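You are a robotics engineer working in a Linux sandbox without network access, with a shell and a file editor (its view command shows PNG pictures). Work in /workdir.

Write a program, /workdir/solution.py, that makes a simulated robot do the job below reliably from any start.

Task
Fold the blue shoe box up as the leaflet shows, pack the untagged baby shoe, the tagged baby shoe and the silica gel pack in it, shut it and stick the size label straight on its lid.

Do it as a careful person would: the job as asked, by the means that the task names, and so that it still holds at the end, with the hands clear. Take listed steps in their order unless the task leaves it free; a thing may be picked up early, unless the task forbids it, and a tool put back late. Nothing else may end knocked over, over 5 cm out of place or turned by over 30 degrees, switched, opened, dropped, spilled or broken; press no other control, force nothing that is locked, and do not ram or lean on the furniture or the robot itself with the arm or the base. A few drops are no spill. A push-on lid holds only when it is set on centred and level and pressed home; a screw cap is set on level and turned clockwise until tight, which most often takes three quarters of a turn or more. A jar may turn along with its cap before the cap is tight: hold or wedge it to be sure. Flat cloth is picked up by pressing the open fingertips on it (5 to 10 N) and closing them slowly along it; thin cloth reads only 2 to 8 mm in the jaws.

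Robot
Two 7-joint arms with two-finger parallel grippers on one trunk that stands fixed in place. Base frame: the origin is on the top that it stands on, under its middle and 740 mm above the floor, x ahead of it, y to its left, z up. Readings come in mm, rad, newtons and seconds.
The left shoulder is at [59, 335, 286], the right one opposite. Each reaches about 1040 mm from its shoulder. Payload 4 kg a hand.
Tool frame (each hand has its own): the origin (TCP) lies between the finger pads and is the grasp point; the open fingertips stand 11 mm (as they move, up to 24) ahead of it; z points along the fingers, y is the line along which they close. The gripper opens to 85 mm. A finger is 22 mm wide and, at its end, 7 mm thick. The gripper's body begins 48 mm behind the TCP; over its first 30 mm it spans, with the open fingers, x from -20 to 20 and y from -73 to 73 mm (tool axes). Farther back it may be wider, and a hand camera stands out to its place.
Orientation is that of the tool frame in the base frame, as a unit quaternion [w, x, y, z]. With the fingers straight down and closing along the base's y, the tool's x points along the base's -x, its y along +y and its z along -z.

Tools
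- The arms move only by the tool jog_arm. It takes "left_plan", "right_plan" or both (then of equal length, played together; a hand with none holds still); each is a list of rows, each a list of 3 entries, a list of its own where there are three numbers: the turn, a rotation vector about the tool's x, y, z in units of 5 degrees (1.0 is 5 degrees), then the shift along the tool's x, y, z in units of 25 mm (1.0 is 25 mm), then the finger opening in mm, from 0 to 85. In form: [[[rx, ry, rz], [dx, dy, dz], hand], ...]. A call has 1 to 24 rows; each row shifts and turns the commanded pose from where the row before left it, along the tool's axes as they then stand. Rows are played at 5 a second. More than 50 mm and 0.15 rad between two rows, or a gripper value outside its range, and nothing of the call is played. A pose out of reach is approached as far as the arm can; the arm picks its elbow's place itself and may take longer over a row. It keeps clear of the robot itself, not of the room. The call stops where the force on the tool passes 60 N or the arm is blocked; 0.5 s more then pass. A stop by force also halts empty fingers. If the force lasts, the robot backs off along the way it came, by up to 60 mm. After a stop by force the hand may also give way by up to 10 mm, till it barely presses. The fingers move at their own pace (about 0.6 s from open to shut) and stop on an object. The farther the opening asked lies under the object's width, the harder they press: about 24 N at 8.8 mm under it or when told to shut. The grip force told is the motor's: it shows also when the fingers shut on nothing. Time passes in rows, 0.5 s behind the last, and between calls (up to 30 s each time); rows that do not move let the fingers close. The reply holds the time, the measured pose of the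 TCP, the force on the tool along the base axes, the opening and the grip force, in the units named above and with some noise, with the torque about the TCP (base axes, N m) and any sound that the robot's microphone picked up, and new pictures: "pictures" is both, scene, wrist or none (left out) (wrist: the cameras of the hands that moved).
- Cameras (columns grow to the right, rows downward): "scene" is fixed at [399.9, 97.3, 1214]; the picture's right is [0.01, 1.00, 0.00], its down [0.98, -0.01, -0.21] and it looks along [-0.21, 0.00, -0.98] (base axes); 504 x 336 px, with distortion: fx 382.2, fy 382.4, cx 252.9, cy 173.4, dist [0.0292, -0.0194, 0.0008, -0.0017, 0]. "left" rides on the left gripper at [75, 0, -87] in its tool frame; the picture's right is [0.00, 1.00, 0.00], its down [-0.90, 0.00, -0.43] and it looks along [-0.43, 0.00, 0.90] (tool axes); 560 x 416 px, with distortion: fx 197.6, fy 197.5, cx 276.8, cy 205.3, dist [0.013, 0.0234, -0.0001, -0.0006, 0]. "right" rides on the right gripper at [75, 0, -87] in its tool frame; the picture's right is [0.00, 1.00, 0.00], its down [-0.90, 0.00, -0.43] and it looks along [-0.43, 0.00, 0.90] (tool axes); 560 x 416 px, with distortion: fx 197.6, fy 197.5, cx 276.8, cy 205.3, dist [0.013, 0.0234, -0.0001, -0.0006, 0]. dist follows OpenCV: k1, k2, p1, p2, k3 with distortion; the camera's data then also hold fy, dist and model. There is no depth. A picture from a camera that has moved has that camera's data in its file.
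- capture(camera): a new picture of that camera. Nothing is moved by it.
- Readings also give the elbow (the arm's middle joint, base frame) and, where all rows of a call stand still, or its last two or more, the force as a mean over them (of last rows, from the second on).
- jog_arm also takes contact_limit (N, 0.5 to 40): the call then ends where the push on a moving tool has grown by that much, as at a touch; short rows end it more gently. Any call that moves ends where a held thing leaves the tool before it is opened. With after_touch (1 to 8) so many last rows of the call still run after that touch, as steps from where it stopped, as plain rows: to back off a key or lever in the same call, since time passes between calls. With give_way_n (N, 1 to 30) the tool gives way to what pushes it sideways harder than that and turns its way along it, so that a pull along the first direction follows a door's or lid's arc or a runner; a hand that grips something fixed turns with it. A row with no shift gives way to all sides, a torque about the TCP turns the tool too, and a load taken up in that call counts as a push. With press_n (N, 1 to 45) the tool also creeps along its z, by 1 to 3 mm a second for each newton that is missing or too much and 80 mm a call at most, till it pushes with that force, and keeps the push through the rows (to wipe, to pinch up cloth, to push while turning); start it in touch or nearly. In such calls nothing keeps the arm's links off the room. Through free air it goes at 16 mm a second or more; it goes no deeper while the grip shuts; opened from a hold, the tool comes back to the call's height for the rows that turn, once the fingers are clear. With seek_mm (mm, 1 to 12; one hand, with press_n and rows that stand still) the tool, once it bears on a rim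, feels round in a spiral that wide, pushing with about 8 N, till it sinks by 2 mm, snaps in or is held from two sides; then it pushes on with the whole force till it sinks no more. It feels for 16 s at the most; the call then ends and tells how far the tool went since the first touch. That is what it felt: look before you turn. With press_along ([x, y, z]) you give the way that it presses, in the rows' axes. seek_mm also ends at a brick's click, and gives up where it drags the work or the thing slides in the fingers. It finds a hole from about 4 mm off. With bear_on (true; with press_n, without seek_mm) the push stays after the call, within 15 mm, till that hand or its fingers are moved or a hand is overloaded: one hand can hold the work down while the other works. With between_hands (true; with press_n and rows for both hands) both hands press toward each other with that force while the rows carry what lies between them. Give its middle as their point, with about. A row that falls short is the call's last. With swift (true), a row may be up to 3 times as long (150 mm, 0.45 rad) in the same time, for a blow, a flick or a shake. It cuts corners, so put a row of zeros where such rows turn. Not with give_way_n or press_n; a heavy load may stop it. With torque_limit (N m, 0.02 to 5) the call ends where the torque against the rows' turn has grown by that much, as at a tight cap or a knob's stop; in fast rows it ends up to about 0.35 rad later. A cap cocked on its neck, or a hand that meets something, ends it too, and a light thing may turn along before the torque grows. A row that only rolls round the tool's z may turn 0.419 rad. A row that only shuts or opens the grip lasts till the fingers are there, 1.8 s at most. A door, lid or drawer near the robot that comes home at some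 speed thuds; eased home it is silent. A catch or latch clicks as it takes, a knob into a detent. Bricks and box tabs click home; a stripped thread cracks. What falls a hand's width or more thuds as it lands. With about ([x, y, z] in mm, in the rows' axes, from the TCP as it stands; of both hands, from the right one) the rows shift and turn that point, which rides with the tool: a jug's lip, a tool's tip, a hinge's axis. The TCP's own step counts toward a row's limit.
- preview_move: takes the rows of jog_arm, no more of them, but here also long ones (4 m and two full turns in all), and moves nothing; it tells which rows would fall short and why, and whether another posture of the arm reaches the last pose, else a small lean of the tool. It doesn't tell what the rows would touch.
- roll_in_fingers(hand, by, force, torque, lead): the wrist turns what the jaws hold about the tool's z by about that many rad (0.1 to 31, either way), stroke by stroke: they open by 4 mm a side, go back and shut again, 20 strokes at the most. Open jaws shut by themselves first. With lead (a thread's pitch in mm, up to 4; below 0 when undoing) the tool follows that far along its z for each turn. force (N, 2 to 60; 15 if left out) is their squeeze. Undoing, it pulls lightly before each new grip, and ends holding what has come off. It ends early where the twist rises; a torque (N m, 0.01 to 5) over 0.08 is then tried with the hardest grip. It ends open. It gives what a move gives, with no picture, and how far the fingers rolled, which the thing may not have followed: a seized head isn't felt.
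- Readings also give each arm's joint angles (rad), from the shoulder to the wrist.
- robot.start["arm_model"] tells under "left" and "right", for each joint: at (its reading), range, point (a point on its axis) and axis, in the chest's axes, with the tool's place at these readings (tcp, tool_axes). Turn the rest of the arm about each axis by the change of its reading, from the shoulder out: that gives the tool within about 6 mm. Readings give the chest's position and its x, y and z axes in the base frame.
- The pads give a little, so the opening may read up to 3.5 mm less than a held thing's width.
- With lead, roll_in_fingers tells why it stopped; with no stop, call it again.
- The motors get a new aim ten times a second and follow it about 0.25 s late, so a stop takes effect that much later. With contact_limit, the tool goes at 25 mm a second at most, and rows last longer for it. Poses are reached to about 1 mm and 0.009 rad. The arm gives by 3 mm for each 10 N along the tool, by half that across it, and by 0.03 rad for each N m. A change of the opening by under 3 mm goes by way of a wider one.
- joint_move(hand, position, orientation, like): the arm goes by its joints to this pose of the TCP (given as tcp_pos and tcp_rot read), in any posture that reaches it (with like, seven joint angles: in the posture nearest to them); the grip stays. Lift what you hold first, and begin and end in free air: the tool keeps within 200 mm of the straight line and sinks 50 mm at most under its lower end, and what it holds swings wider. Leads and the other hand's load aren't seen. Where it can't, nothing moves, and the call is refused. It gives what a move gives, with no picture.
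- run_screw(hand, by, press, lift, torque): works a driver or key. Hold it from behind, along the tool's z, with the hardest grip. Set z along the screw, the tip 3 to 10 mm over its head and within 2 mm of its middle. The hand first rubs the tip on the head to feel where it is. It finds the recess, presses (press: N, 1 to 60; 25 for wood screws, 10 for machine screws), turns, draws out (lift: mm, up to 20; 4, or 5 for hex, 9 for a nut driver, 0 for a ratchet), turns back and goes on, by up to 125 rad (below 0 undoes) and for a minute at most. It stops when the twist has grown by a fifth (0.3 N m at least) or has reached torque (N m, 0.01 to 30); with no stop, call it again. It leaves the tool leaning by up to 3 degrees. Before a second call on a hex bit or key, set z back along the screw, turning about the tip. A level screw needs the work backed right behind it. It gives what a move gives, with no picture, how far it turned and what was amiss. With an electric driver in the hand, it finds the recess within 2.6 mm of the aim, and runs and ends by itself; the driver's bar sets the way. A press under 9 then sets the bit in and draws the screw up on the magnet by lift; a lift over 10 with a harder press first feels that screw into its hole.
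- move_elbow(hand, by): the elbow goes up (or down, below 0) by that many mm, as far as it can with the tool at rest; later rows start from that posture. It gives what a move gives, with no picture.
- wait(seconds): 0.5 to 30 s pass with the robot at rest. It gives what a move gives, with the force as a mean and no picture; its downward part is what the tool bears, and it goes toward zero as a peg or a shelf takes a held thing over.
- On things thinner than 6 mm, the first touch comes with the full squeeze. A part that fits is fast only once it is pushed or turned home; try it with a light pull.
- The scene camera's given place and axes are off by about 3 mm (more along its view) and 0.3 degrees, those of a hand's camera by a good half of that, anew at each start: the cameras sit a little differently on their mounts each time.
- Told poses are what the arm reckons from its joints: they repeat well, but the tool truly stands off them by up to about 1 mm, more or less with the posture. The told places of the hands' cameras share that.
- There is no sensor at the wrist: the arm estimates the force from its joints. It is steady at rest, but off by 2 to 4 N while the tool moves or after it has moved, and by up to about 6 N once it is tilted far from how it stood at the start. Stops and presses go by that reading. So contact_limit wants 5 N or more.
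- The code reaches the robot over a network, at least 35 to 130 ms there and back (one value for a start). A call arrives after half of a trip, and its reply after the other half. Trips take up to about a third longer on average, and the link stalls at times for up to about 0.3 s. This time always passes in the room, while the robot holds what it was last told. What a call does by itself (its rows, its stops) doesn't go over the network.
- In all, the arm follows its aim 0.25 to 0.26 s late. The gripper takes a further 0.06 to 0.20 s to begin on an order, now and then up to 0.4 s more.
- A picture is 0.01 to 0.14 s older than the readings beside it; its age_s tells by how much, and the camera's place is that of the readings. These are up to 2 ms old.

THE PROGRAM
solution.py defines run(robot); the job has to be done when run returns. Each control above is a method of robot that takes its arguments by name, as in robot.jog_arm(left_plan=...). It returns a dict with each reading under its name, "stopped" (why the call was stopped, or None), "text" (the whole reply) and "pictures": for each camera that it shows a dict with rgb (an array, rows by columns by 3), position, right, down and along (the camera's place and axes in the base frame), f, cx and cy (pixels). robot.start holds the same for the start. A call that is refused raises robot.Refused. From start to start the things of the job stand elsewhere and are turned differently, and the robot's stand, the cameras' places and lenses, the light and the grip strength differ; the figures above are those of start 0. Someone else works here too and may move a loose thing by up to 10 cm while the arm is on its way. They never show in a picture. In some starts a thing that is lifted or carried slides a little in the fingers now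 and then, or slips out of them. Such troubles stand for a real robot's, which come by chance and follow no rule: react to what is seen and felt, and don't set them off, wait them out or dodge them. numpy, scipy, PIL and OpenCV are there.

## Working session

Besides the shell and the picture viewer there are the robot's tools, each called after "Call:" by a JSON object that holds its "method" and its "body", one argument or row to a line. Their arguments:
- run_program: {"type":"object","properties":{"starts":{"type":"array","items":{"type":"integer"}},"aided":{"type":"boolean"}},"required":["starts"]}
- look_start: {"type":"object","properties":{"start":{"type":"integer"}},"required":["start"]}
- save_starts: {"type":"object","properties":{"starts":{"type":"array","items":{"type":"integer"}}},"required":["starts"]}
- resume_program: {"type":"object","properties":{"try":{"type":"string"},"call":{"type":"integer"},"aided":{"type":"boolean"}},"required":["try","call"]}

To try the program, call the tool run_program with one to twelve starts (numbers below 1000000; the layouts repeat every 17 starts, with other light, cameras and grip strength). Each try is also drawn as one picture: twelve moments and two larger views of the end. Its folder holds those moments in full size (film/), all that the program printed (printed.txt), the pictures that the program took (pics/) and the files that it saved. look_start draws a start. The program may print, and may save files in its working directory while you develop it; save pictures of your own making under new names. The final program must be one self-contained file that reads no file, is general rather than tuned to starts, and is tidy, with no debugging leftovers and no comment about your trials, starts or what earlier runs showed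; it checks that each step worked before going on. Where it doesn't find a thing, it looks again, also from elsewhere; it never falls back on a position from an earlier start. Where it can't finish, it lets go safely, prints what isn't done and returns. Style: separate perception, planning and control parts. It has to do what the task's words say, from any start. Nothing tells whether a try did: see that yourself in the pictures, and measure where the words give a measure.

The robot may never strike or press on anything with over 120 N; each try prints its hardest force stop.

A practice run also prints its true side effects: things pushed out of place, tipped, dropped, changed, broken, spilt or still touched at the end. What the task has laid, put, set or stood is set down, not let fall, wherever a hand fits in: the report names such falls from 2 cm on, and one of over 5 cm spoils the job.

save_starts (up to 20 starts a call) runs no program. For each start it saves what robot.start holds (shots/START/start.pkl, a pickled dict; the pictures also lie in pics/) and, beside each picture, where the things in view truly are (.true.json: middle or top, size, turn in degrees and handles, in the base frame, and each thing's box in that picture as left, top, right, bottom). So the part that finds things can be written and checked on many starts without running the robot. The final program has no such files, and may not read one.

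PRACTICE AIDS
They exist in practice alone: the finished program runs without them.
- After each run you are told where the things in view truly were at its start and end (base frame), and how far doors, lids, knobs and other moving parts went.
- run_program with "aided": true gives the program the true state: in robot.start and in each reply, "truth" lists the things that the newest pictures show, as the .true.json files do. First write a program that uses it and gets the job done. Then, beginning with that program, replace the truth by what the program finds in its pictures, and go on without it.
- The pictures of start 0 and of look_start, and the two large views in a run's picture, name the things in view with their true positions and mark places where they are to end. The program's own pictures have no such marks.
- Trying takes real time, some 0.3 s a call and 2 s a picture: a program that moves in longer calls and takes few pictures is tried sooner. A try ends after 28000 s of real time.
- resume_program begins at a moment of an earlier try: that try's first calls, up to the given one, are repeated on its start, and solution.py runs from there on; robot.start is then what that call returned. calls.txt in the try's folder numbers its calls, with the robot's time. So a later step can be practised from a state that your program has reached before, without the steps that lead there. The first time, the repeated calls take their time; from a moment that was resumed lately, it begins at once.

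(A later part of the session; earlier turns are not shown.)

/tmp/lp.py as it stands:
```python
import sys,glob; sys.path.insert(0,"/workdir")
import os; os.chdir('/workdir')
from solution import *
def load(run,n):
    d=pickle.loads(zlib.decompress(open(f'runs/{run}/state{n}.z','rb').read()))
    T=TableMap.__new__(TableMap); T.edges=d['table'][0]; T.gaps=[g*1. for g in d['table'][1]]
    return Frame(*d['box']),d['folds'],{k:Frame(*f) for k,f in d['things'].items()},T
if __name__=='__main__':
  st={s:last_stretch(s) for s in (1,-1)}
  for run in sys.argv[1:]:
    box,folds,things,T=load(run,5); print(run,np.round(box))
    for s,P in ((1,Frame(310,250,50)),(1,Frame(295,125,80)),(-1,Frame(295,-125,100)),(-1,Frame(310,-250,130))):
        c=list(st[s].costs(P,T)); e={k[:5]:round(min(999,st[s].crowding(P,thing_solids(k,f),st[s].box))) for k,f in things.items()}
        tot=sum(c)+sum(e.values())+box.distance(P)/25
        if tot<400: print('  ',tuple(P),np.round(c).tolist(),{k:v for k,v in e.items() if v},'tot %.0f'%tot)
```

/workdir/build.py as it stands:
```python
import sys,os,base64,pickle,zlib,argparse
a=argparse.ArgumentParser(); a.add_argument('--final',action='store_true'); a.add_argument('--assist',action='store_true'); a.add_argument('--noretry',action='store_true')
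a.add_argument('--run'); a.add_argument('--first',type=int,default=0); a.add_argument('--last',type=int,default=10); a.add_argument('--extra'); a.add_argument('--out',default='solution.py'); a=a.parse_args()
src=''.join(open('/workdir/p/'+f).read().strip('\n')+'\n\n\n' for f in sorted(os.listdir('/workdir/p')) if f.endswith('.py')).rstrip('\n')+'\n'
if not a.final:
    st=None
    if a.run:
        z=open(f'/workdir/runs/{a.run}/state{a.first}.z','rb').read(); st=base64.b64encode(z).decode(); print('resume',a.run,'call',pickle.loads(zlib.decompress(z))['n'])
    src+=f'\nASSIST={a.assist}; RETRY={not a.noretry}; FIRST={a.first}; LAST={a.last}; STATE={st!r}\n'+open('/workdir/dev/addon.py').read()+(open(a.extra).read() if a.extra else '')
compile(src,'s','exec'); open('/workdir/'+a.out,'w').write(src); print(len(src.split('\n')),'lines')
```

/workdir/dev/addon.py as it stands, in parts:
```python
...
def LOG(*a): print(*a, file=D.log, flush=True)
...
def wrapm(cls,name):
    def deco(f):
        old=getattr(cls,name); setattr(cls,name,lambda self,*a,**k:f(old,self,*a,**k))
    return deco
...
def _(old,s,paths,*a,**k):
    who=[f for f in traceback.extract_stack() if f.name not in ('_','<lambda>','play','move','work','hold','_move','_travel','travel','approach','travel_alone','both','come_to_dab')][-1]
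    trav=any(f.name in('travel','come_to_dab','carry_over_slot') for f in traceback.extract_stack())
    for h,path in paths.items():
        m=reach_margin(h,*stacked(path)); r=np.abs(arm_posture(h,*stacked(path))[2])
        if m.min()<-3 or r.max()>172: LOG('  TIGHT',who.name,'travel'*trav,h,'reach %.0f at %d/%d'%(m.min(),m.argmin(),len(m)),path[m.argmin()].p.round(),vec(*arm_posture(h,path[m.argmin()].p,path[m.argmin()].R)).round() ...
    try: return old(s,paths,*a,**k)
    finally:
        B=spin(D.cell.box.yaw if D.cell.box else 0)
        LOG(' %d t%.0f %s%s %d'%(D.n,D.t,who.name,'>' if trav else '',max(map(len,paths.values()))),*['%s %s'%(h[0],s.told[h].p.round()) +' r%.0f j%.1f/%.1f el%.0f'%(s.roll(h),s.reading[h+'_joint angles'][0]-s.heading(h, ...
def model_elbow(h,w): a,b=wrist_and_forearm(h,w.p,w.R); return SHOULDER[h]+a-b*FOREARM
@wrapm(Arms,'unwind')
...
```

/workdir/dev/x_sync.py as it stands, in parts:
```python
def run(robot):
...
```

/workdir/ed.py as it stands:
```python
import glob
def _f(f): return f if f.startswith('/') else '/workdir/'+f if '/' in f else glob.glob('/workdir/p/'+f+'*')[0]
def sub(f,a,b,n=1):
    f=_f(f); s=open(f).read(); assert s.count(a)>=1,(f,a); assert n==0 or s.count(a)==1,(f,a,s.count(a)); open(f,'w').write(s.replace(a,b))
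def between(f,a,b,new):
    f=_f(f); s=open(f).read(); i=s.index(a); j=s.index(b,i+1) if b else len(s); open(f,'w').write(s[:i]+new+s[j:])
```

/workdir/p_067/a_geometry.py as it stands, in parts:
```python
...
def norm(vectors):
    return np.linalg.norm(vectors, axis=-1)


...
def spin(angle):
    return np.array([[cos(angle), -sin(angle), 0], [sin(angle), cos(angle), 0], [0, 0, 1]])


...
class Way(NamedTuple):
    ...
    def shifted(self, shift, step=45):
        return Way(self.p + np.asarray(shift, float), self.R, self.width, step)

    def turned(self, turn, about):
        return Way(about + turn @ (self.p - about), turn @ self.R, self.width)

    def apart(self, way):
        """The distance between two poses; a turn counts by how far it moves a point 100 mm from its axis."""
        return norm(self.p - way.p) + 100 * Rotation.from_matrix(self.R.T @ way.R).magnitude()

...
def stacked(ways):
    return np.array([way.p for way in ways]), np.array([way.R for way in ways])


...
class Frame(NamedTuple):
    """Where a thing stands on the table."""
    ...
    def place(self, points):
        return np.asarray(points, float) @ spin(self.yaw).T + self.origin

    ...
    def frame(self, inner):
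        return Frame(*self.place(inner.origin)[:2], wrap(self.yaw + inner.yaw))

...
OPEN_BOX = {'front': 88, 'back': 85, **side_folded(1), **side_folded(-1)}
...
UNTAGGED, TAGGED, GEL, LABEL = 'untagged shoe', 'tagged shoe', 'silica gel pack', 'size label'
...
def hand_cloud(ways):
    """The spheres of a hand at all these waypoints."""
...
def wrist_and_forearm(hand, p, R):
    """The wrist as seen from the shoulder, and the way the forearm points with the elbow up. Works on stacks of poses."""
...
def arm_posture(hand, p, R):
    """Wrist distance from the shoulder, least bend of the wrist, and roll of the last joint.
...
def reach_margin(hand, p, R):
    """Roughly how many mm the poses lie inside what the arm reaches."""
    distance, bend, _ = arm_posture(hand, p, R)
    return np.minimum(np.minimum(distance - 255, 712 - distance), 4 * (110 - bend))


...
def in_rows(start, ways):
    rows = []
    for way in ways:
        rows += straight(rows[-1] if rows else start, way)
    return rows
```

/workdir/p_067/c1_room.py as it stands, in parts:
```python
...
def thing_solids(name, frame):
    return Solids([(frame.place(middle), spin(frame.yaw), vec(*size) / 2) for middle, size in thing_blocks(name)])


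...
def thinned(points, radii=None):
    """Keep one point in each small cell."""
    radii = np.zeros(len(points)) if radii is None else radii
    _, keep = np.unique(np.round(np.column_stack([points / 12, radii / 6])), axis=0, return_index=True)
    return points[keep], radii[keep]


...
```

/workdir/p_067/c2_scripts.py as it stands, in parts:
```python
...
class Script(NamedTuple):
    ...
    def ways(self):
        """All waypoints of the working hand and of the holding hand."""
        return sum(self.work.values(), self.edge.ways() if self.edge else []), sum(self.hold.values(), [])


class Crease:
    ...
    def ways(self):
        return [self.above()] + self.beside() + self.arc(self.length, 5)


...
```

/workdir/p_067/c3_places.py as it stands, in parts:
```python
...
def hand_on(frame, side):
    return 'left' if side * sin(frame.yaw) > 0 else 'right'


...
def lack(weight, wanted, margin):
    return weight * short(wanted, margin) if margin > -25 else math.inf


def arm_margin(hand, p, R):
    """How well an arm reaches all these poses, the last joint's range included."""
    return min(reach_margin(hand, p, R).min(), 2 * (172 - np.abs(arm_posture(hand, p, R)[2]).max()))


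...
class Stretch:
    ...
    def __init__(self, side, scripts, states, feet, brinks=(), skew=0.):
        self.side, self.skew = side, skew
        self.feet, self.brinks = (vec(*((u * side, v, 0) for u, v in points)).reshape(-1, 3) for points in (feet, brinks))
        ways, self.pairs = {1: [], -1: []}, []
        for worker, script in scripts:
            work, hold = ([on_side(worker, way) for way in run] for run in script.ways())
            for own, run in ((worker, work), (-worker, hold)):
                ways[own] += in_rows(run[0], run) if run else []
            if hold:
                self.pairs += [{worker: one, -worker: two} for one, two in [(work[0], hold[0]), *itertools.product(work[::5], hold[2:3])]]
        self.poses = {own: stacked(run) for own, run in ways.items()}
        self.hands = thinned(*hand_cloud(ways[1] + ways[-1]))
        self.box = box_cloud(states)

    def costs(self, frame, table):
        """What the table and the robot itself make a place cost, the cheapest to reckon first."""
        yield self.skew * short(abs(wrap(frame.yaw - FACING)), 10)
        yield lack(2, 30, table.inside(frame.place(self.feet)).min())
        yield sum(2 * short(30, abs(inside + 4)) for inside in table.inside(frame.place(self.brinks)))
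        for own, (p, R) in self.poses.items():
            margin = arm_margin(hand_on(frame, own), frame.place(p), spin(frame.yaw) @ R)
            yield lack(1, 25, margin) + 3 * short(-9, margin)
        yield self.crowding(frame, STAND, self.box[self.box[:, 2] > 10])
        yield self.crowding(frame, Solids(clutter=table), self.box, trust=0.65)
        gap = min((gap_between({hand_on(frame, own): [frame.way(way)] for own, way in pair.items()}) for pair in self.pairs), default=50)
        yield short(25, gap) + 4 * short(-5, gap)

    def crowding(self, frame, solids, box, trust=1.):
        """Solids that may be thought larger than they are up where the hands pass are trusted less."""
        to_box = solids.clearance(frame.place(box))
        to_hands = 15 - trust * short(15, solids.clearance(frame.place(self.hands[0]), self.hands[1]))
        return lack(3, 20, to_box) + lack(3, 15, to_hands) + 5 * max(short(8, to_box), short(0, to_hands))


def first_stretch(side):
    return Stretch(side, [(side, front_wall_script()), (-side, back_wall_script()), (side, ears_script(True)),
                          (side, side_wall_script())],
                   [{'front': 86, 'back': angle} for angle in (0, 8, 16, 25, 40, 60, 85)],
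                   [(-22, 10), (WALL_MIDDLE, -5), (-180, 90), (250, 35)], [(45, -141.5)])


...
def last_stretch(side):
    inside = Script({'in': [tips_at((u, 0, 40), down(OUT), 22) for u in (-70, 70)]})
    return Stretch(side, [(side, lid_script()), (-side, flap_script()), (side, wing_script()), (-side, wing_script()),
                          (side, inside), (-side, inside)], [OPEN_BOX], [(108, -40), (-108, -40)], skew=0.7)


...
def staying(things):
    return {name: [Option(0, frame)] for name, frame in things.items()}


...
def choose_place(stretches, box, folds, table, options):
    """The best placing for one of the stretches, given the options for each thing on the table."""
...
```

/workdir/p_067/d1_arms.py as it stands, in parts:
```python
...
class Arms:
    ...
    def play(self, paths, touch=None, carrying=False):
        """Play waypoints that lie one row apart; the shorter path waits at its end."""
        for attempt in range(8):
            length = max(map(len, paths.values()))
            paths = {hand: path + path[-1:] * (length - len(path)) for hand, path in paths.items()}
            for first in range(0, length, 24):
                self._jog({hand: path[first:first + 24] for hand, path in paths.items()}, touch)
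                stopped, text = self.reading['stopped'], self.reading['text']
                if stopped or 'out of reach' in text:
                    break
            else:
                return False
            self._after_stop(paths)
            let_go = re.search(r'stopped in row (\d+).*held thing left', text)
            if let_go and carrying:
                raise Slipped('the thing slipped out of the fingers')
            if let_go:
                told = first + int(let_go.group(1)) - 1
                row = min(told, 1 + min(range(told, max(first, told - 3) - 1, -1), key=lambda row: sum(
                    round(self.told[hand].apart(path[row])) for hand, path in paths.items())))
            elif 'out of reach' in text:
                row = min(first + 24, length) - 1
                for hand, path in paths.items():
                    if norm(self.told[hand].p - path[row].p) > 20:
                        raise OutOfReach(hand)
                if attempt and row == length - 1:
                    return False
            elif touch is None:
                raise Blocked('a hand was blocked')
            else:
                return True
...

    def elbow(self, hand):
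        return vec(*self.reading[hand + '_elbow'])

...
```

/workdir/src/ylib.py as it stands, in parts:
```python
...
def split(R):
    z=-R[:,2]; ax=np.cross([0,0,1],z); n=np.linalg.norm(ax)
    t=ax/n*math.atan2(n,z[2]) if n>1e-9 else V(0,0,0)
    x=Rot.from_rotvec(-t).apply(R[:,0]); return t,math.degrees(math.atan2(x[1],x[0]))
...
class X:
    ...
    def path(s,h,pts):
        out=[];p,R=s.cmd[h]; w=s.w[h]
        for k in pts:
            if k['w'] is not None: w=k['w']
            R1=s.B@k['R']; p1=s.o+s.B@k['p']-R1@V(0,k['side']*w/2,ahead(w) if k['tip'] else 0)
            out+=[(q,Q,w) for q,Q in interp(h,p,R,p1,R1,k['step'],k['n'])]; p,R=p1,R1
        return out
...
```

```bash
cd /workdir; cat > /tmp/pl.py <<'E'
import sys; sys.path.insert(0,'/tmp')
from lp import *
from multiprocessing import Pool
def latest(n):
    best={}
    for f in sorted(glob.glob(f'runs/06[2-7]_start*/state{n}.z')):
        r=f.split('/')[1]; best[int(r.split('start')[1])%17]=r
    return best
def one(a):
    lay,r1,r5=a; out=[lay]
    if r1:
        box,folds,things,T=load(r1,2)
        pl=choose_place([first_stretch(s) for s in (1,-1)],box,{},T,staying(things)); P=pl.path[-1] if pl.path else box
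        out+=[r1,pl.stretch.side,np.round(P).tolist(),np.round(list(pl.stretch.costs(P,T))).tolist()]
    if r5:
        box,folds,things,T=load(r5,5); folds={**folds,**OPEN_BOX}
        pl=choose_place([last_stretch(s) for s in (1,-1)],box,folds,T,staying(things)); P=pl.path[-1] if pl.path else box
        out+=['|',r5,pl.stretch.side,np.round(P).tolist(),np.round(list(pl.stretch.costs(P,T))).tolist()]
    return ' '.join(map(str,out))
if __name__=='__main__':
    a,b=latest(2),latest(5)
    with Pool(4) as p:
        for l in p.map(one,[(k,a.get(k),b.get(k)) for k in range(17)]): print(l)
E
nproc; python build.py; time python /tmp/pl.py > /tmp/pl_old.txt; cat /tmp/pl_old.txt
python - <<'E'
import sys; sys.path.insert(0,'/workdir')
from ed import *
sub('c3','''    """How well an arm reaches all these poses, the last joint's range included."""
    return min(reach_margin(hand, p, R).min(), 2 * (172 - np.abs(arm_posture(hand, p, R)[2]).max()))''',
'''    """How well an arm goes through these poses in turn, the last joint's range included."""
    rolls = np.unwrap(arm_posture(hand, p, R)[2], period=360)
    rolls -= 360 * round((rolls.min() + rolls.max()) / 720)
    return min(reach_margin(hand, p, R).min(), 2 * (172 - np.abs(rolls).max()))''')
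sub('c3','''        ways, self.pairs = {1: [], -1: []}, []
''','''        runs, self.pairs = {1: [], -1: []}, []
''')
sub('c3','''                ways[own] += in_rows(run[0], run) if run else []
''','''                runs[own] += [in_rows(run[0], run)] if run else []
''')
sub('c3','''        self.poses = {own: stacked(run) for own, run in ways.items()}
        self.hands = thinned(*hand_cloud(ways[1] + ways[-1]))
''','''        self.poses = {own: [stacked(run) for run in each] for own, each in runs.items()}
        self.hands = thinned(*hand_cloud(sum(runs[1] + runs[-1], [])))
''')
sub('c3','''        for own, (p, R) in self.poses.items():
            margin = arm_margin(hand_on(frame, own), frame.place(p), spin(frame.yaw) @ R)
''','''        for own, runs in self.poses.items():
            margin = min(arm_margin(hand_on(frame, own), frame.place(p), spin(frame.yaw) @ R) for p, R in runs)
''')
E
python build.py; time python /tmp/pl.py > /tmp/pl_new.txt; diff /tmp/pl_old.txt /tmp/pl_new.txt
```

```text
2
2846 lines
  PLAN choose_place (1, []) 1s
  PLAN choose_place (-1, []) 1s
  PLAN choose_place (-1, []) 2s
  PLAN choose_place (1, array([295., 125.,  80.])) 1s
  PLAN choose_place (1, array([415., 175.,  90.])) 3s
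  PLAN choose_place (-1, array([ 295., -125.,  100.])) 2s
  PLAN choose_place (1, array([295., 125.,  80.])) 2s
  PLAN choose_place (-1, []) 1s
  PLAN choose_place (1, array([295., 125.,  80.])) 1s
  PLAN choose_place (1, []) 1s
  PLAN choose_place (-1, array([ 295., -125.,  100.])) 2s
  PLAN choose_place (1, []) 0s
  PLAN choose_place (1, []) 2s
  PLAN choose_place (-1, array([ 490., -175.,  120.])) 4s
  PLAN choose_place (1, array([295., 125.,  80.])) 2s
  PLAN choose_place (1, array([295., 125.,  80.])) 2s
  PLAN choose_place (1, array([295., 125.,  80.])) 2s
  PLAN choose_place (-1, []) 1s
  PLAN choose_place (1, []) 1s
  PLAN choose_place (-1, []) 3s
  PLAN choose_place (-1, array([ 310., -250.,  130.])) 4s
  PLAN choose_place (-1, array([ 295., -125.,  100.])) 1s
  PLAN choose_place (1, []) 0s
  PLAN choose_place (-1, array([ 295., -125.,  100.])) 1s
  PLAN choose_place (1, array([295., 125.,  80.])) 2s
  PLAN choose_place (-1, []) 1s
  PLAN choose_place (1, array([295., 125.,  80.])) 2s
  PLAN choose_place (-1, array([ 415., -125.,  100.])) 1s
  PLAN choose_place (-1, array([ 295., -125.,  100.])) 1s
  PLAN choose_place (-1, array([ 295., -125.,  100.])) 2s
  PLAN choose_place (1, []) 9s
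  PLAN choose_place (1, array([280., 100.,  80.])) 5s
  PLAN choose_place (-1, []) 1s
  PLAN choose_place (-1, array([ 295., -125.,  100.])) 2s
0 067_start68 1 [384.0, 153.0, 89.0] [0.0, 4.0, 0.0, 0.0, 24.0, 0.0, 0.0, 0.0] | 063_start51 1 [295.0, 125.0, 80.0] [0.0, 0.0, 0.0, 39.0, 16.0, 0.0, 0.0, 0.0]
1 067_start69 -1 [490.0, -175.0, 120.0] [0.0, 0.0, 0.0, 0.0, 25.0, 0.0, 0.0, 9.0] | 067_start69 -1 [310.0, -250.0, 130.0] [21.0, 0.0, 0.0, 28.0, 23.0, 0.0, 0.0, 0.0]
2 067_start53 -1 [414.0, -152.0, 89.0] [0.0, 0.0, 0.0, 26.0, 0.0, 0.0, 0.0, 0.0] | 063_start36 -1 [295.0, -125.0, 100.0] [0.0, 0.0, 0.0, 16.0, 39.0, 0.0, 0.0, 0.0]
3 067_start54 -1 [416.0, -150.0, 91.0] [0.0, 0.0, 0.0, 22.0, 0.0, 0.0, 0.0, 0.0] | 067_start54 -1 [295.0, -125.0, 100.0] [0.0, 0.0, 0.0, 16.0, 39.0, 0.0, 0.0, 0.0]
4 067_start55 -1 [414.0, -23.0, 92.0] [0.0, 6.0, 0.0, 19.0, 0.0, 0.0, 0.0, 0.0] | 067_start55 1 [295.0, 125.0, 80.0] [0.0, 0.0, 0.0, 39.0, 16.0, 0.0, 0.0, 0.0]
5 067_start56 1 [414.0, 152.0, 90.0] [0.0, 0.0, 0.0, 0.0, 25.0, 0.0, 0.0, 0.0] | 067_start56 1 [295.0, 125.0, 80.0] [0.0, 0.0, 0.0, 39.0, 16.0, 0.0, 0.0, 0.0]
6 067_start57 1 [415.0, 175.0, 90.0] [0.0, 0.0, 0.0, 0.0, 35.0, 11.0, 0.0, 0.0] | 067_start57 1 [295.0, 125.0, 80.0] [0.0, 0.0, 0.0, 39.0, 16.0, 0.0, 0.0, 0.0]
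7 067_start75 1 [412.0, 29.0, 90.0] [0.0, 0.0, 0.0, 0.0, 20.0, 0.0, 0.0, 0.0] | 067_start75 1 [295.0, 125.0, 80.0] [0.0, 0.0, 0.0, 39.0, 16.0, 0.0, 0.0, 0.0]
8 064_start42 1 [415.0, 125.0, 81.0] [0.0, 0.0, 0.0, 0.0, 15.0, 0.0, 0.0, 0.0] | 064_start42 1 [295.0, 125.0, 80.0] [0.0, 0.0, 0.0, 39.0, 16.0, 0.0, 0.0, 0.0]
9 063_start60 -1 [398.0, -156.0, 91.0] [0.0, 0.0, 0.0, 21.0, 0.0, 0.0, 0.0, 0.0] | 063_start60 -1 [295.0, -125.0, 100.0] [0.0, 0.0, 0.0, 16.0, 39.0, 0.0, 0.0, 0.0]
10 064_start44 -1 [400.0, -127.0, 99.0] [0.0, 2.0, 0.0, 18.0, 0.0, 17.0, 0.0, 0.0] | 064_start44 -1 [295.0, -125.0, 100.0] [0.0, 0.0, 0.0, 16.0, 39.0, 0.0, 0.0, 0.0]
11 064_start45 -1 [371.0, -177.0, 89.0] [0.0, 3.0, 0.0, 23.0, 0.0, 17.0, 0.0, 0.0] | 064_start45 -1 [295.0, -125.0, 100.0] [0.0, 0.0, 0.0, 16.0, 39.0, 0.0, 0.0, 0.0]
12 064_start46 1 [413.0, 29.0, 89.0] [0.0, 0.0, 0.0, 0.0, 21.0, 0.0, 0.0, 0.0] | 064_start46 1 [295.0, 125.0, 80.0] [0.0, 0.0, 0.0, 39.0, 16.0, 0.0, 0.0, 0.0]
13 064_start47 -1 [415.0, -125.0, 100.0] [0.0, 3.0, 0.0, 13.0, 0.0, 3.0, 0.0, 0.0] | 064_start47 -1 [295.0, -125.0, 100.0] [0.0, 0.0, 0.0, 16.0, 39.0, 0.0, 0.0, 0.0]
14 067_start82 1 [373.0, 199.0, 100.0] [0.0, 0.0, 0.0, 0.0, 28.0, 92.0, 123.0, 0.0] | 067_start65 1 [280.0, 100.0, 80.0] [0.0, 0.0, 0.0, 45.0, 22.0, 0.0, 4.0, 0.0]
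15 067_start83 -1 [412.0, -152.0, 90.0] [0.0, 0.0, 0.0, 25.0, 0.0, 0.0, 0.0, 0.0] | 067_start83 -1 [295.0, -125.0, 100.0] [0.0, 0.0, 0.0, 16.0, 39.0, 0.0, 0.0, 0.0]
16 063_start84 1 [408.0, 31.0, 90.0] [0.0, 0.0, 0.0, 0.0, 19.0, 0.0, 0.0, 0.0] | 063_start84 1 [295.0, 125.0, 80.0] [0.0, 0.0, 0.0, 39.0, 16.0, 0.0, 0.0, 0.0]
2848 lines
1,51c1,28
<   PLAN choose_place (1, []) 1s
<   PLAN choose_place (-1, []) 1s
<   PLAN choose_place (-1, []) 2s
<   PLAN choose_place (1, array([295., 125.,  80.])) 1s
<   PLAN choose_place (1, array([415., 175.,  90.])) 3s
<   PLAN choose_place (-1, array([ 295., -125.,  100.])) 2s
<   PLAN choose_place (1, array([295., 125.,  80.])) 2s
<   PLAN choose_place (-1, []) 1s
<   PLAN choose_place (1, array([295., 125.,  80.])) 1s
<   PLAN choose_place (1, []) 1s
<   PLAN choose_place (-1, array([ 295., -125.,  100.])) 2s
<   PLAN choose_place (1, []) 0s
<   PLAN choose_place (1, []) 2s
<   PLAN choose_place (-1, array([ 490., -175.,  120.])) 4s
<   PLAN choose_place (1, array([295., 125.,  80.])) 2s
<   PLAN choose_place (1, array([295., 125.,  80.])) 2s
<   PLAN choose_place (1, array([295., 125.,  80.])) 2s
<   PLAN choose_place (-1, []) 1s
<   PLAN choose_place (1, []) 1s
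<   PLAN choose_place (-1, []) 3s
<   PLAN choose_place (-1, array([ 310., -250.,  130.])) 4s
<   PLAN choose_place (-1, array([ 295., -125.,  100.])) 1s
<   PLAN choose_place (1, []) 0s
<   PLAN choose_place (-1, array([ 295., -125.,  100.])) 1s
<   PLAN choose_place (1, array([295., 125.,  80.])) 2s
<   PLAN choose_place (-1, []) 1s
<   PLAN choose_place (1, array([295., 125.,  80.])) 2s
<   PLAN choose_place (-1, array([ 415., -125.,  100.])) 1s
<   PLAN choose_place (-1, array([ 295., -125.,  100.])) 1s
<   PLAN choose_place (-1, array([ 295., -125.,  100.])) 2s
<   PLAN choose_place (1, []) 9s
<   PLAN choose_place (1, array([280., 100.,  80.])) 5s
<   PLAN choose_place (-1, []) 1s
<   PLAN choose_place (-1, array([ 295., -125.,  100.])) 2s
< 0 067_start68 1 [384.0, 153.0, 89.0] [0.0, 4.0, 0.0, 0.0, 24.0, 0.0, 0.0, 0.0] | 063_start51 1 [295.0, 125.0, 80.0] [0.0, 0.0, 0.0, 39.0, 16.0, 0.0, 0.0, 0.0]
< 1 067_start69 -1 [490.0, -175.0, 120.0] [0.0, 0.0, 0.0, 0.0, 25.0, 0.0, 0.0, 9.0] | 067_start69 -1 [310.0, -250.0, 130.0] [21.0, 0.0, 0.0, 28.0, 23.0, 0.0, 0.0, 0.0]
< 2 067_start53 -1 [414.0, -152.0, 89.0] [0.0, 0.0, 0.0, 26.0, 0.0, 0.0, 0.0, 0.0] | 063_start36 -1 [295.0, -125.0, 100.0] [0.0, 0.0, 0.0, 16.0, 39.0, 0.0, 0.0, 0.0]
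< 3 067_start54 -1 [416.0, -150.0, 91.0] [0.0, 0.0, 0.0, 22.0, 0.0, 0.0, 0.0, 0.0] | 067_start54 -1 [295.0, -125.0, 100.0] [0.0, 0.0, 0.0, 16.0, 39.0, 0.0, 0.0, 0.0]
< 4 067_start55 -1 [414.0, -23.0, 92.0] [0.0, 6.0, 0.0, 19.0, 0.0, 0.0, 0.0, 0.0] | 067_start55 1 [295.0, 125.0, 80.0] [0.0, 0.0, 0.0, 39.0, 16.0, 0.0, 0.0, 0.0]
< 5 067_start56 1 [414.0, 152.0, 90.0] [0.0, 0.0, 0.0, 0.0, 25.0, 0.0, 0.0, 0.0] | 067_start56 1 [295.0, 125.0, 80.0] [0.0, 0.0, 0.0, 39.0, 16.0, 0.0, 0.0, 0.0]
< 6 067_start57 1 [415.0, 175.0, 90.0] [0.0, 0.0, 0.0, 0.0, 35.0, 11.0, 0.0, 0.0] | 067_start57 1 [295.0, 125.0, 80.0] [0.0, 0.0, 0.0, 39.0, 16.0, 0.0, 0.0, 0.0]
< 7 067_start75 1 [412.0, 29.0, 90.0] [0.0, 0.0, 0.0, 0.0, 20.0, 0.0, 0.0, 0.0] | 067_start75 1 [295.0, 125.0, 80.0] [0.0, 0.0, 0.0, 39.0, 16.0, 0.0, 0.0, 0.0]
< 8 064_start42 1 [415.0, 125.0, 81.0] [0.0, 0.0, 0.0, 0.0, 15.0, 0.0, 0.0, 0.0] | 064_start42 1 [295.0, 125.0, 80.0] [0.0, 0.0, 0.0, 39.0, 16.0, 0.0, 0.0, 0.0]
< 9 063_start60 -1 [398.0, -156.0, 91.0] [0.0, 0.0, 0.0, 21.0, 0.0, 0.0, 0.0, 0.0] | 063_start60 -1 [295.0, -125.0, 100.0] [0.0, 0.0, 0.0, 16.0, 39.0, 0.0, 0.0, 0.0]
< 10 064_start44 -1 [400.0, -127.0, 99.0] [0.0, 2.0, 0.0, 18.0, 0.0, 17.0, 0.0, 0.0] | 064_start44 -1 [295.0, -125.0, 100.0] [0.0, 0.0, 0.0, 16.0, 39.0, 0.0, 0.0, 0.0]
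< 11 064_start45 -1 [371.0, -177.0, 89.0] [0.0, 3.0, 0.0, 23.0, 0.0, 17.0, 0.0, 0.0] | 064_start45 -1 [295.0, -125.0, 100.0] [0.0, 0.0, 0.0, 16.0, 39.0, 0.0, 0.0, 0.0]
< 12 064_start46 1 [413.0, 29.0, 89.0] [0.0, 0.0, 0.0, 0.0, 21.0, 0.0, 0.0, 0.0] | 064_start46 1 [295.0, 125.0, 80.0] [0.0, 0.0, 0.0, 39.0, 16.0, 0.0, 0.0, 0.0]
< 13 064_start47 -1 [415.0, -125.0, 100.0] [0.0, 3.0, 0.0, 13.0, 0.0, 3.0, 0.0, 0.0] | 064_start47 -1 [295.0, -125.0, 100.0] [0.0, 0.0, 0.0, 16.0, 39.0, 0.0, 0.0, 0.0]
< 14 067_start82 1 [373.0, 199.0, 100.0] [0.0, 0.0, 0.0, 0.0, 28.0, 92.0, 123.0, 0.0] | 067_start65 1 [280.0, 100.0, 80.0] [0.0, 0.0, 0.0, 45.0, 22.0, 0.0, 4.0, 0.0]
< 15 067_start83 -1 [412.0, -152.0, 90.0] [0.0, 0.0, 0.0, 25.0, 0.0, 0.0, 0.0, 0.0] | 067_start83 -1 [295.0, -125.0, 100.0] [0.0, 0.0, 0.0, 16.0, 39.0, 0.0, 0.0, 0.0]
< 16 063_start84 1 [408.0, 31.0, 90.0] [0.0, 0.0, 0.0, 0.0, 19.0, 0.0, 0.0, 0.0] | 063_start84 1 [295.0, 125.0, 80.0] [0.0, 0.0, 0.0, 39.0, 16.0, 0.0, 0.0, 0.0]
---
>   PLAN choose_place (-1, array([ 445., -206.,  103.])) 8s
>   PLAN choose_place (1, array([425., 225.,  83.])) 9s
>   PLAN choose_place (1, array([445., 206.,  77.])) 9s
>   PLAN choose_place (1, array([370.,  62.,  63.])) 11s
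>   PLAN choose_place (1, array([295., 125.,  80.])) 3s
>   PLAN choose_place (-1, array([ 295., -125.,  100.])) 6s
>   PLAN choose_place (1, array([295., 125.,  80.])) 6s
>   PLAN choose_place (1, array([295., 125.,  80.])) 7s
>   PLAN choose_place (-1, array([ 445., -200.,  100.])) 10s
>   PLAN choose_place (-1, array([ 490., -175.,  120.])) 11s
>   PLAN choose_place (1, array([445., 200.,  80.])) 9s
>   PLAN choose_place (1, array([375.,  74.,  63.])) 12s
>   PLAN choose_place (-1, array([ 295., -125.,  100.])) 6s
>   PLAN choose_place (1, array([295., 125.,  80.])) 7s
>   PLAN choose_place (1, array([295., 125.,  80.])) 7s
>   PLAN choose_place (1, array([280., 149.,  83.])) 14s
>   PLAN choose_place (1, array([445., 200.,  70.])) 9s
>   PLAN choose_place (-1, array([ 445., -206.,  103.])) 9s
>   PLAN choose_place (1, array([375.,  74.,  63.])) 10s
>   PLAN choose_place (1, array([295., 125.,  80.])) 6s
>   PLAN choose_place (-1, array([ 295., -125.,  100.])) 5s
>   PLAN choose_place (1, array([295., 125.,  80.])) 7s
>   PLAN choose_place (-1, array([ 440., -212.,  103.])) 9s
>   PLAN choose_place (-1, array([ 445., -200.,  100.])) 8s
>   PLAN choose_place (-1, array([ 295., -125.,  100.])) 5s
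>   PLAN choose_place (1, array([375.,  75.,  63.])) 10s
>   PLAN choose_place (-1, array([ 295., -125.,  100.])) 6s
>   PLAN choose_place (1, array([295., 125.,  80.])) 7s
real	0m40.985s
user	1m7.626s
sys	0m0.184s
multiprocessing.pool.RemoteTraceback: 
"""
Traceback (most recent call last):
  File "/tmp/pl.py", line 13, in one
    pl=choose_place([first_stretch(s) for s in (1,-1)],box,{},T,staying(things)); P=pl.path[-1] if pl.path else box
  File "/workdir/solution.py", line 2820, in f
    t=time.process_time(); r=old(*a,**k); LOG('  PLAN',name,FMT[name](r),'%.0fs'%(time.process_time()-t)); return r
                             ~~~^^^^^^^^
  File "/workdir/solution.py", line 1378, in choose_place
    raise Trouble('there is no place where both arms can work on the box')
solution.Trouble: there is no place where both arms can work on the box
"""

The above exception was the direct cause of the following exception:

Traceback (most recent call last):
  File "/tmp/pl.py", line 23, in <module>
    for l in p.map(one,[(k,a.get(k),b.get(k)) for k in range(17)]): print(l)
             ~~~~~^^^^^^^^^^^^^^^^^^^^^^^^^^^^^^^^^^^^^^^^^^^^^^^^
solution.Trouble: there is no place where both arms can work on the box

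real	2m11.676s
user	4m14.410s
sys	0m0.207s
```

```bash
cd /workdir; cat > /tmp/w2.py <<'E'
import sys; sys.path.insert(0,'/tmp')
from lp import *
for run in ('067_start69','067_start52','064_start35','064_start18'):
    box,folds,things,T=load(run,5); folds={**folds,**OPEN_BOX}
    try:
        pl=choose_place([last_stretch(s) for s in (1,-1)],box,folds,T,staying(things)); P=pl.path[-1] if pl.path else box
        print(run,pl.stretch.side,np.round(P).tolist(),np.round(list(pl.stretch.costs(P,T))).tolist(),{k[:5]:round(min(999,pl.stretch.crowding(P,thing_solids(k,f),pl.stretch.box))) for k,f in things.items()})
    except Trouble as e: print(e)
    th={k:v for k,v in things.items() if k!=LABEL}
    pl=choose_place([last_stretch(s) for s in (1,-1)],box,folds,T,staying(th)); P=pl.path[-1] if pl.path else box
    print(' no feeder',pl.stretch.side,np.round(P).tolist(),np.round(list(pl.stretch.costs(P,T))).tolist(), np.round(things[LABEL]))
E
python /tmp/w2.py | grep -v PLAN; grep -n "def choose_clearing" -B45 -A32 p/c4_handling.py | cut -c1-200
```

```text
067_start69 1 [280.0, 149.0, 83.0] [0.0, 52.0, 0.0, 32.0, 11.0, 0.0, 0.0, 0.0] {'untag': 0, 'tagge': 0, 'silic': 0, 'size ': 0}
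 no feeder -1 [295.0, -125.0, 100.0] [0.0, 0.0, 0.0, 16.0, 39.0, 0.0, 0.0, 0.0] [185. -47. 110.]
067_start52 1 [280.0, 143.0, 83.0] [0.0, 69.0, 0.0, 35.0, 10.0, 0.0, 0.0, 0.0] {'untag': 0, 'tagge': 0, 'silic': 0, 'size ': 6}
 no feeder -1 [295.0, -125.0, 100.0] [0.0, 0.0, 0.0, 16.0, 39.0, 0.0, 0.0, 0.0] [185. -48. 110.]
064_start35 1 [280.0, 125.0, 80.0] [0.0, 10.0, 0.0, 30.0, 33.0, 0.0, 0.0, 0.0] {'untag': 0, 'tagge': 0, 'silic': 0, 'size ': 23}
 no feeder -1 [295.0, -125.0, 100.0] [0.0, 0.0, 0.0, 16.0, 39.0, 0.0, 0.0, 0.0] [184. -48. 110.]
064_start18 1 [280.0, 125.0, 80.0] [0.0, 10.0, 0.0, 30.0, 33.0, 0.0, 0.0, 0.0] {'untag': 0, 'tagge': 0, 'silic': 0, 'size ': 21}
 no feeder -1 [295.0, -125.0, 100.0] [0.0, 0.0, 0.0, 16.0, 39.0, 0.0, 0.0, 0.0] [184. -49. 110.]
107-    spots = sorted(((cost(spot), spot) for spot in (vec(x, y, 0) for x in range(0, 850, 40) for y in range(-760, 761, 40))), key=by_cost)
108-    choices = []
109-    for hand in HANDS:
110-        grasps = [Grasp(effort, hand, *ways, frame) for row in (1, -1) for effort, ways, _ in grasp_choices(name, 1, row)]
111-        grasps = [grasp._replace(cost=grasp.cost + awkwardness(hand, grasp.at_thing(frame), around)) for grasp in grasps]
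112-        for grasp, (effort, spot), turn in itertools.product(sorted(grasps, key=by_cost)[:2], spots[:80], (0, 60, -60)):
113-            grasp = grasp._replace(slot=Frame(*spot[:2], wrap(frame.yaw + turn)))
114-            choices.append(grasp._replace(cost=grasp.cost + effort + abs(turn) / 20 + awkwardness(hand, grasp.at_slot(BASE), around)))
115-    return min(choices, key=by_cost)
116-
117-
118-NUDGE = 40                                  # the feeder may be pushed this far and still counts as in its place
119-
120-
121-class Nudge(NamedTuple):
122-    """Open fingers push the feeder low down on the side at this azimuth. Waypoints are in the label's frame."""
123-    hand: str
124-    azimuth: int
125-    camera: int
126-    tilt: int
127-
128-    def beside(self, gap, z, **pace):
129-        point = vec(0, FEEDER_BEHIND, z) + spin(self.azimuth)[:, 0] * (FEEDER_SIZE[0] / 2 + 11 + gap)
130-        return tips_at(point, lean(self.azimuth, self.tilt) @ down(self.azimuth + self.camera), 70, **pace)
131-
132-    def above(self):
133-        return self.beside(14, 160)
134-
135-    def lower(self):
136-        return self.beside(14, 24, step=15)
137-
138-    def push(self):
139-        return [self.beside(-NUDGE, 24, step=5), self.beside(14 - NUDGE, 24, step=8), self.beside(14 - NUDGE, 160)]
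140-
141-    def shift(self):
142-        return Frame(*(5 - NUDGE) * spin(self.azimuth)[:2, 0], 0)
143-
144-
145-def choose_nudge(frame, azimuth, around):
146-    """Cost and hand of the handiest push on this side of the feeder."""
147-    nudges = [Nudge(hand, azimuth, camera, tilt) for hand in HANDS for camera in (0, 180) for tilt in (5, 15, 30)]
148-    return min(((nudge.tilt / 3 + awkwardness(nudge.hand, [frame.way(way) for way in (nudge.lower(), *nudge.push())], around), nudge)
149-                for nudge in nudges), key=by_cost)
150-
151-
152:def choose_clearing(box, things, table):
153-    """How to make room for the folding: the pivot for turning the blank, if need be, an option for each thing, and the busy points."""
154-    blank, pivot, path = box_cloud([{}]), None, [box]
155-    options = {name: [Option(0, frame), Option(55, None)] for name, frame in things.items()}
156-    options[LABEL].pop()
157-    around = room_amid({**things, LABEL: None}, table) + STAND + box_solids(box, {})
158-    for azimuth in (0, 90, 180):
159-        cost, nudge = choose_nudge(things[LABEL], azimuth, around)
160-        frame = things[LABEL].frame(nudge.shift())
161-        if around.clearance(frame.place([(x, FEEDER_BEHIND + y, 20) for x in (-60, 0, 60) for y in (-60, 0, 60)])) > 20:
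162-            options[LABEL].append(Option(65 + cost, frame, nudge))
163-    if faces_away(box):
164-        pivot = choose_pivot(box, table, things)
165-        path += turning_path(box, pivot)
166-        for name in (UNTAGGED, TAGGED, GEL):
167-            if min(thing_solids(name, things[name]).clearance(frame.place(blank)) for frame in path[1:]) < 15:
168-                options[name] = [Option(0, None)]
169-    stretch, more, chosen = choose_place([first_stretch(side) for side in (1, -1)], path[-1], {}, table, options)
170-    path += more
171-    return pivot, chosen, np.vstack([frame.place(blank) for frame in path[::3] + path[-1:]] + [path[-1].place(stretch.hands[0])])
172-
173-
174-def load_spheres(name, shut):
175-    """Spheres round a thing that is held by the waypoint `shut`, in the tool's frame."""
176-    middles, radius = (vec((0, 0, 12)), 24) if name == GEL else (vec(*((0, y, 30) for y in (-40, 0, 40))), 31)
177-    return (middles - shut.p) @ shut.R, np.full(len(middles), radius)
178-
179-
180-def carry(hand, start, roll, goal, gates, solids, other_arm, load):
181-    """Rows that carry a thing low to the goal, by way of one of the gates (points on the table) if need be."""
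182-    choices = [next(routes(hand, start, roll, goal, solids, other_arm, load))]
183-    for point in gates:
184-        gate = goal._replace(p=point + (0, 0, goal.p[2]))
```

```bash
cd /workdir; cat > /tmp/w1.py <<'E'
import sys; sys.path.insert(0,'/tmp')
from lp import *
def prof(P,st):
    for own,runs in st.poses.items():
      for i,(p,R) in enumerate(runs):
        h=hand_on(P,own); p=P.place(p); R=spin(P.yaw)@R
        d,b,r=arm_posture(h,p,R); u=np.unwrap(r,period=360); f=wrist_and_forearm(h,p,R)[1]; bend=np.degrees(np.arccos((f*R[...,2]).sum(-1)))
        if np.abs(u).max()>172: print(h,i,[(int(a),int(c)) for a,c in zip(u,bend)][::2])
for P,st in ((Frame(310,-250,130),last_stretch(-1)),(Frame(414,152,90),first_stretch(1)),(Frame(373,199,100),first_stretch(1)),(Frame(412,29,90),first_stretch(1))): print(P); prof(P,st)
E
python /tmp/w1.py
```

```text
Frame(x=310, y=-250, yaw=130)
left 1 [(-122, 49), (-121, 44), (-119, 40), (-119, 40), (-119, 40), (-142, 33), (-170, 29), (-201, 31), (-227, 37), (-247, 45), (-262, 54), (-273, 63), (-278, 62), (-294, 61), (-312, 66), (-323, 72), (-326, 75), (-326, 74), (-323, 74), (-317, 65)]
Frame(x=414, y=152, yaw=90)
right 1 [(134, 41), (135, 30), (137, 23), (137, 22), (135, 24), (134, 25), (134, 27), (132, 29), (131, 32), (162, 21), (199, 16), (205, 15), (191, 16), (156, 20), (129, 33), (124, 38), (91, 28), (50, 31), (23, 43), (15, 50), (15, 50), (24, 43), (45, 33), (90, 29), (126, 39), (135, 43), (142, 46), (146, 49), (147, 51), (145, 59), (144, 65), (144, 64), (144, 64), (144, 63), (145, 73), (148, 83), (151, 91), (151, 91), (147, 82), (145, 72), (144, 65), (144, 63), (140, 72), (133, 75), (121, 70), (109, 64), (96, 59), (81, 53), (64, 48), (44, 44), (21, 41), (-2, 41)]
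Frame(x=373, y=199, yaw=100)
right 1 [(141, 43), (142, 32), (143, 26), (143, 25), (141, 27), (141, 28), (140, 30), (139, 32), (137, 34), (166, 25), (194, 20), (198, 18), (188, 20), (160, 24), (135, 35), (129, 40), (99, 28), (53, 28), (22, 41), (13, 48), (13, 48), (23, 40), (47, 30), (98, 28), (131, 41), (139, 46), (145, 50), (147, 53), (147, 57), (144, 65), (142, 71), (142, 70), (142, 70), (142, 69), (144, 79), (148, 89), (152, 99), (152, 99), (147, 89), (144, 78), (143, 71), (142, 69), (139, 79), (132, 81), (120, 76), (107, 70), (94, 64), (79, 58), (63, 53), (44, 49), (23, 46), (0, 46)]
Frame(x=412, y=29, yaw=90)
right 1 [(151, 36), (154, 22), (159, 14), (162, 12), (157, 14), (155, 15), (153, 17), (150, 20), (147, 23), (193, 19), (232, 19), (242, 18), (228, 17), (190, 16), (144, 23), (134, 27), (80, 16), (18, 26), (-5, 43), (-13, 51), (-13, 51), (-5, 43), (14, 29), (78, 16), (136, 28), (149, 34), (156, 40), (160, 44), (160, 49), (157, 58), (154, 64), (155, 63), (155, 62), (155, 62), (156, 69), (159, 76), (162, 82), (162, 81), (158, 76), (156, 68), (155, 64), (155, 62), (151, 72), (143, 76), (132, 72), (119, 68), (106, 63), (92, 58), (77, 53), (59, 48), (38, 45), (15, 43)]
```

```bash
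cd /workdir; python - <<'E'
import sys; sys.path.insert(0,'/workdir')
from ed import *
sub('c3','''    rolls = np.unwrap(arm_posture(hand, p, R)[2], period=360)
    rolls -= 360 * round((rolls.min() + rolls.max()) / 720)
    return min(reach_margin(hand, p, R).min(), 2 * (172 - np.abs(rolls).max()))''',
'''    rolls = arm_posture(hand, p, R)[2]
    ends = np.unwrap(rolls, period=360)[[0, -1]]
    ends -= 360 * round(ends.mean() / 360)
    return min(reach_margin(hand, p, R).min(), 2 * (172 - np.abs([*rolls, *ends]).max()))''')
E
python build.py; time python /tmp/pl.py > /tmp/pl_new.txt; diff <(grep -v PLAN /tmp/pl_old.txt) <(grep -v PLAN /tmp/pl_new.txt)
```

```text
2849 lines
2c2
< 1 067_start69 -1 [490.0, -175.0, 120.0] [0.0, 0.0, 0.0, 0.0, 25.0, 0.0, 0.0, 9.0] | 067_start69 -1 [310.0, -250.0, 130.0] [21.0, 0.0, 0.0, 28.0, 23.0, 0.0, 0.0, 0.0]
---
> 1 067_start69 -1 [490.0, -175.0, 120.0] [0.0, 0.0, 0.0, 0.0, 25.0, 0.0, 0.0, 9.0] | 067_start69 1 [280.0, 149.0, 83.0] [0.0, 52.0, 0.0, 32.0, 11.0, 0.0, 0.0, 0.0]
real	2m26.288s
user	4m6.297s
sys	0m0.173s
```

```bash
cd /workdir; cp p_067/c3_places.py p/c3_places.py; python - <<'E'
import sys; sys.path.insert(0,'/workdir')
from ed import *
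sub('c3','''def arm_margin(hand, p, R):
    """How well an arm reaches all these poses, the last joint's range included."""
    return min(reach_margin(hand, p, R).min(), 2 * (172 - np.abs(arm_posture(hand, p, R)[2]).max()))''',
'''def arm_margin(hand, p, R, spans=((0, 0),)):
    """How well an arm reaches all these poses, the last joint's range included.

    `spans` lists the first and last index of each run of poses that the arm has to follow without a break.
    """
    rolls = arm_posture(hand, p, R)[2]
    ends = np.unwrap(rolls, period=360)[np.array(spans)]
    ends -= 360 * np.round(ends.mean(1, keepdims=True) / 360)
    return min(reach_margin(hand, p, R).min(), 2 * (172 - np.abs(np.append(rolls, ends)).max()))''')
sub('c3','''        ways, self.pairs = {1: [], -1: []}, []
''','''        ways, self.spans, self.pairs = {1: [], -1: []}, {1: [], -1: []}, []
''')
sub('c3','''                ways[own] += in_rows(run[0], run) if run else []
''','''                if run:
                    rows = in_rows(run[0], run)
                    self.spans[own].append((len(ways[own]), len(ways[own]) + len(rows) - 1))
                    ways[own] += rows
''')
sub('c3','''frame.place(p), spin(frame.yaw) @ R)
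            yield lack(1''','''frame.place(p), spin(frame.yaw) @ R, self.spans[own])
            yield lack(1''')
sub('d1','''                    round(self.told[hand].apart(path[row])) for hand, path in paths.items())))
''','''                    round(self.told[hand].apart(path[row])) for hand, path in paths.items())))
                if attempt > 2 and told == length - 1:
                    return False
''')
sub('d1','''        for attempt in range(8):''','''        for attempt in range(12):''')
sub('d1','''    def elbow(self, hand):''','''    def true_up(self, hand):
        """A stop leaves it unsure just what a hand is told. In free air, that shows in where the hand stands."""
        told, measured = self.told[hand], self.measured(hand)
        turn = Rotation.from_matrix(measured.R @ told.R.T)
        if norm(measured.p - told.p) > 1.6:
            told = told.shifted(0.75 * (measured.p - told.p))
        if turn.magnitude() > 0.008:
            told = told.turned(Rotation.from_rotvec(0.75 * turn.as_rotvec()).as_matrix(), told.p)
        self.told[hand] = told

    def elbow(self, hand):''')
E
grep -n "arms.play(" p/*.py | cut -c1-170
```

```text
p/d2_cell.py:83:                self.arms.play(paths, carrying=bool(self.loads))
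p/d2_cell.py:90:            self.arms.play({hand: path}, carrying=hand in self.loads)
p/e_job.py:232:    arms.play({hand: carry(hand, arms.told[hand], arms.roll(hand), frame.way(grasp.over_slot(105)), gates, *solids,
p/e_job.py:322:            arms.play({hand: path})
p/e_job.py:329:            arms.play({hand: path + onward})
p/e_job.py:406:            cell.arms.play({hand: path})
```

```bash
cd /workdir; python - <<'E'
import sys; sys.path.insert(0,'/workdir')
from ed import *
sub('d2','''                self.arms.play(paths, carrying=bool(self.loads))
                return
''','''                return self.fly(paths)
''')
sub('d2','''            self.arms.play({hand: path}, carrying=hand in self.loads)
''','''            self.fly({hand: path})

    def fly(self, paths):
        """Play paths that end in free air."""
        self.arms.play(paths, carrying=any(hand in self.loads for hand in paths))
        for hand in paths:
            self.arms.true_up(hand)
''')
sub('e_','''            cell.arms.play({hand: path})
            return dabbing''','''            cell.fly({hand: path})
            return dabbing''')
s=open('dev/addon.py').read()
s=s.replace("'_travel','travel','approach'","'_travel','fly','travel','approach'")
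s=s.replace("def model_elbow(","""@wrapm(Arms,'true_up')
def _(old,s,h):
    b=s.told[h]; old(s,h); a=s.told[h]
    if a.apart(b)>0.01: LOG('  TRUE',h,a.p-b.p,'%.2f'%np.degrees(Rotation.from_matrix(a.R@b.R.T).magnitude()))
def model_elbow(""")
open('dev/addon.py','w').write(s)
E
python build.py; time python /tmp/pl.py > /tmp/pl_new.txt; diff <(grep -v PLAN /tmp/pl_old.txt) <(grep -v PLAN /tmp/pl_new.txt); time python mtest.py 1 | grep -v click | tail -8
```

```text
2876 lines
2c2
< 1 067_start69 -1 [490.0, -175.0, 120.0] [0.0, 0.0, 0.0, 0.0, 25.0, 0.0, 0.0, 9.0] | 067_start69 -1 [310.0, -250.0, 130.0] [21.0, 0.0, 0.0, 28.0, 23.0, 0.0, 0.0, 0.0]
---
> 1 067_start69 -1 [490.0, -175.0, 120.0] [0.0, 0.0, 0.0, 0.0, 25.0, 0.0, 0.0, 9.0] | 067_start69 1 [280.0, 149.0, 83.0] [0.0, 52.0, 0.0, 32.0, 11.0, 0.0, 0.0, 0.0]
== 6 pack the untagged shoe call 125 t283
== 7 pack the tagged shoe call 134 t302
== 8 pack the silica gel pack call 143 t321
== 9 shut the box call 152 t340
== 10 stick the label on call 180 t412
  PLAN choose_label_hold (('left', 180, 45), ('left', 180, 45), np.float64(0.0)) 0s
  PLAN choose_label_hold (('left', 180, 45), ('left', 180, 45), np.float64(0.0)) 0s
== END call 267 t535
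real	1m15.595s
user	2m5.071s
sys	0m0.184s

real	0m48.302s
user	0m48.068s
sys	0m0.196s
```

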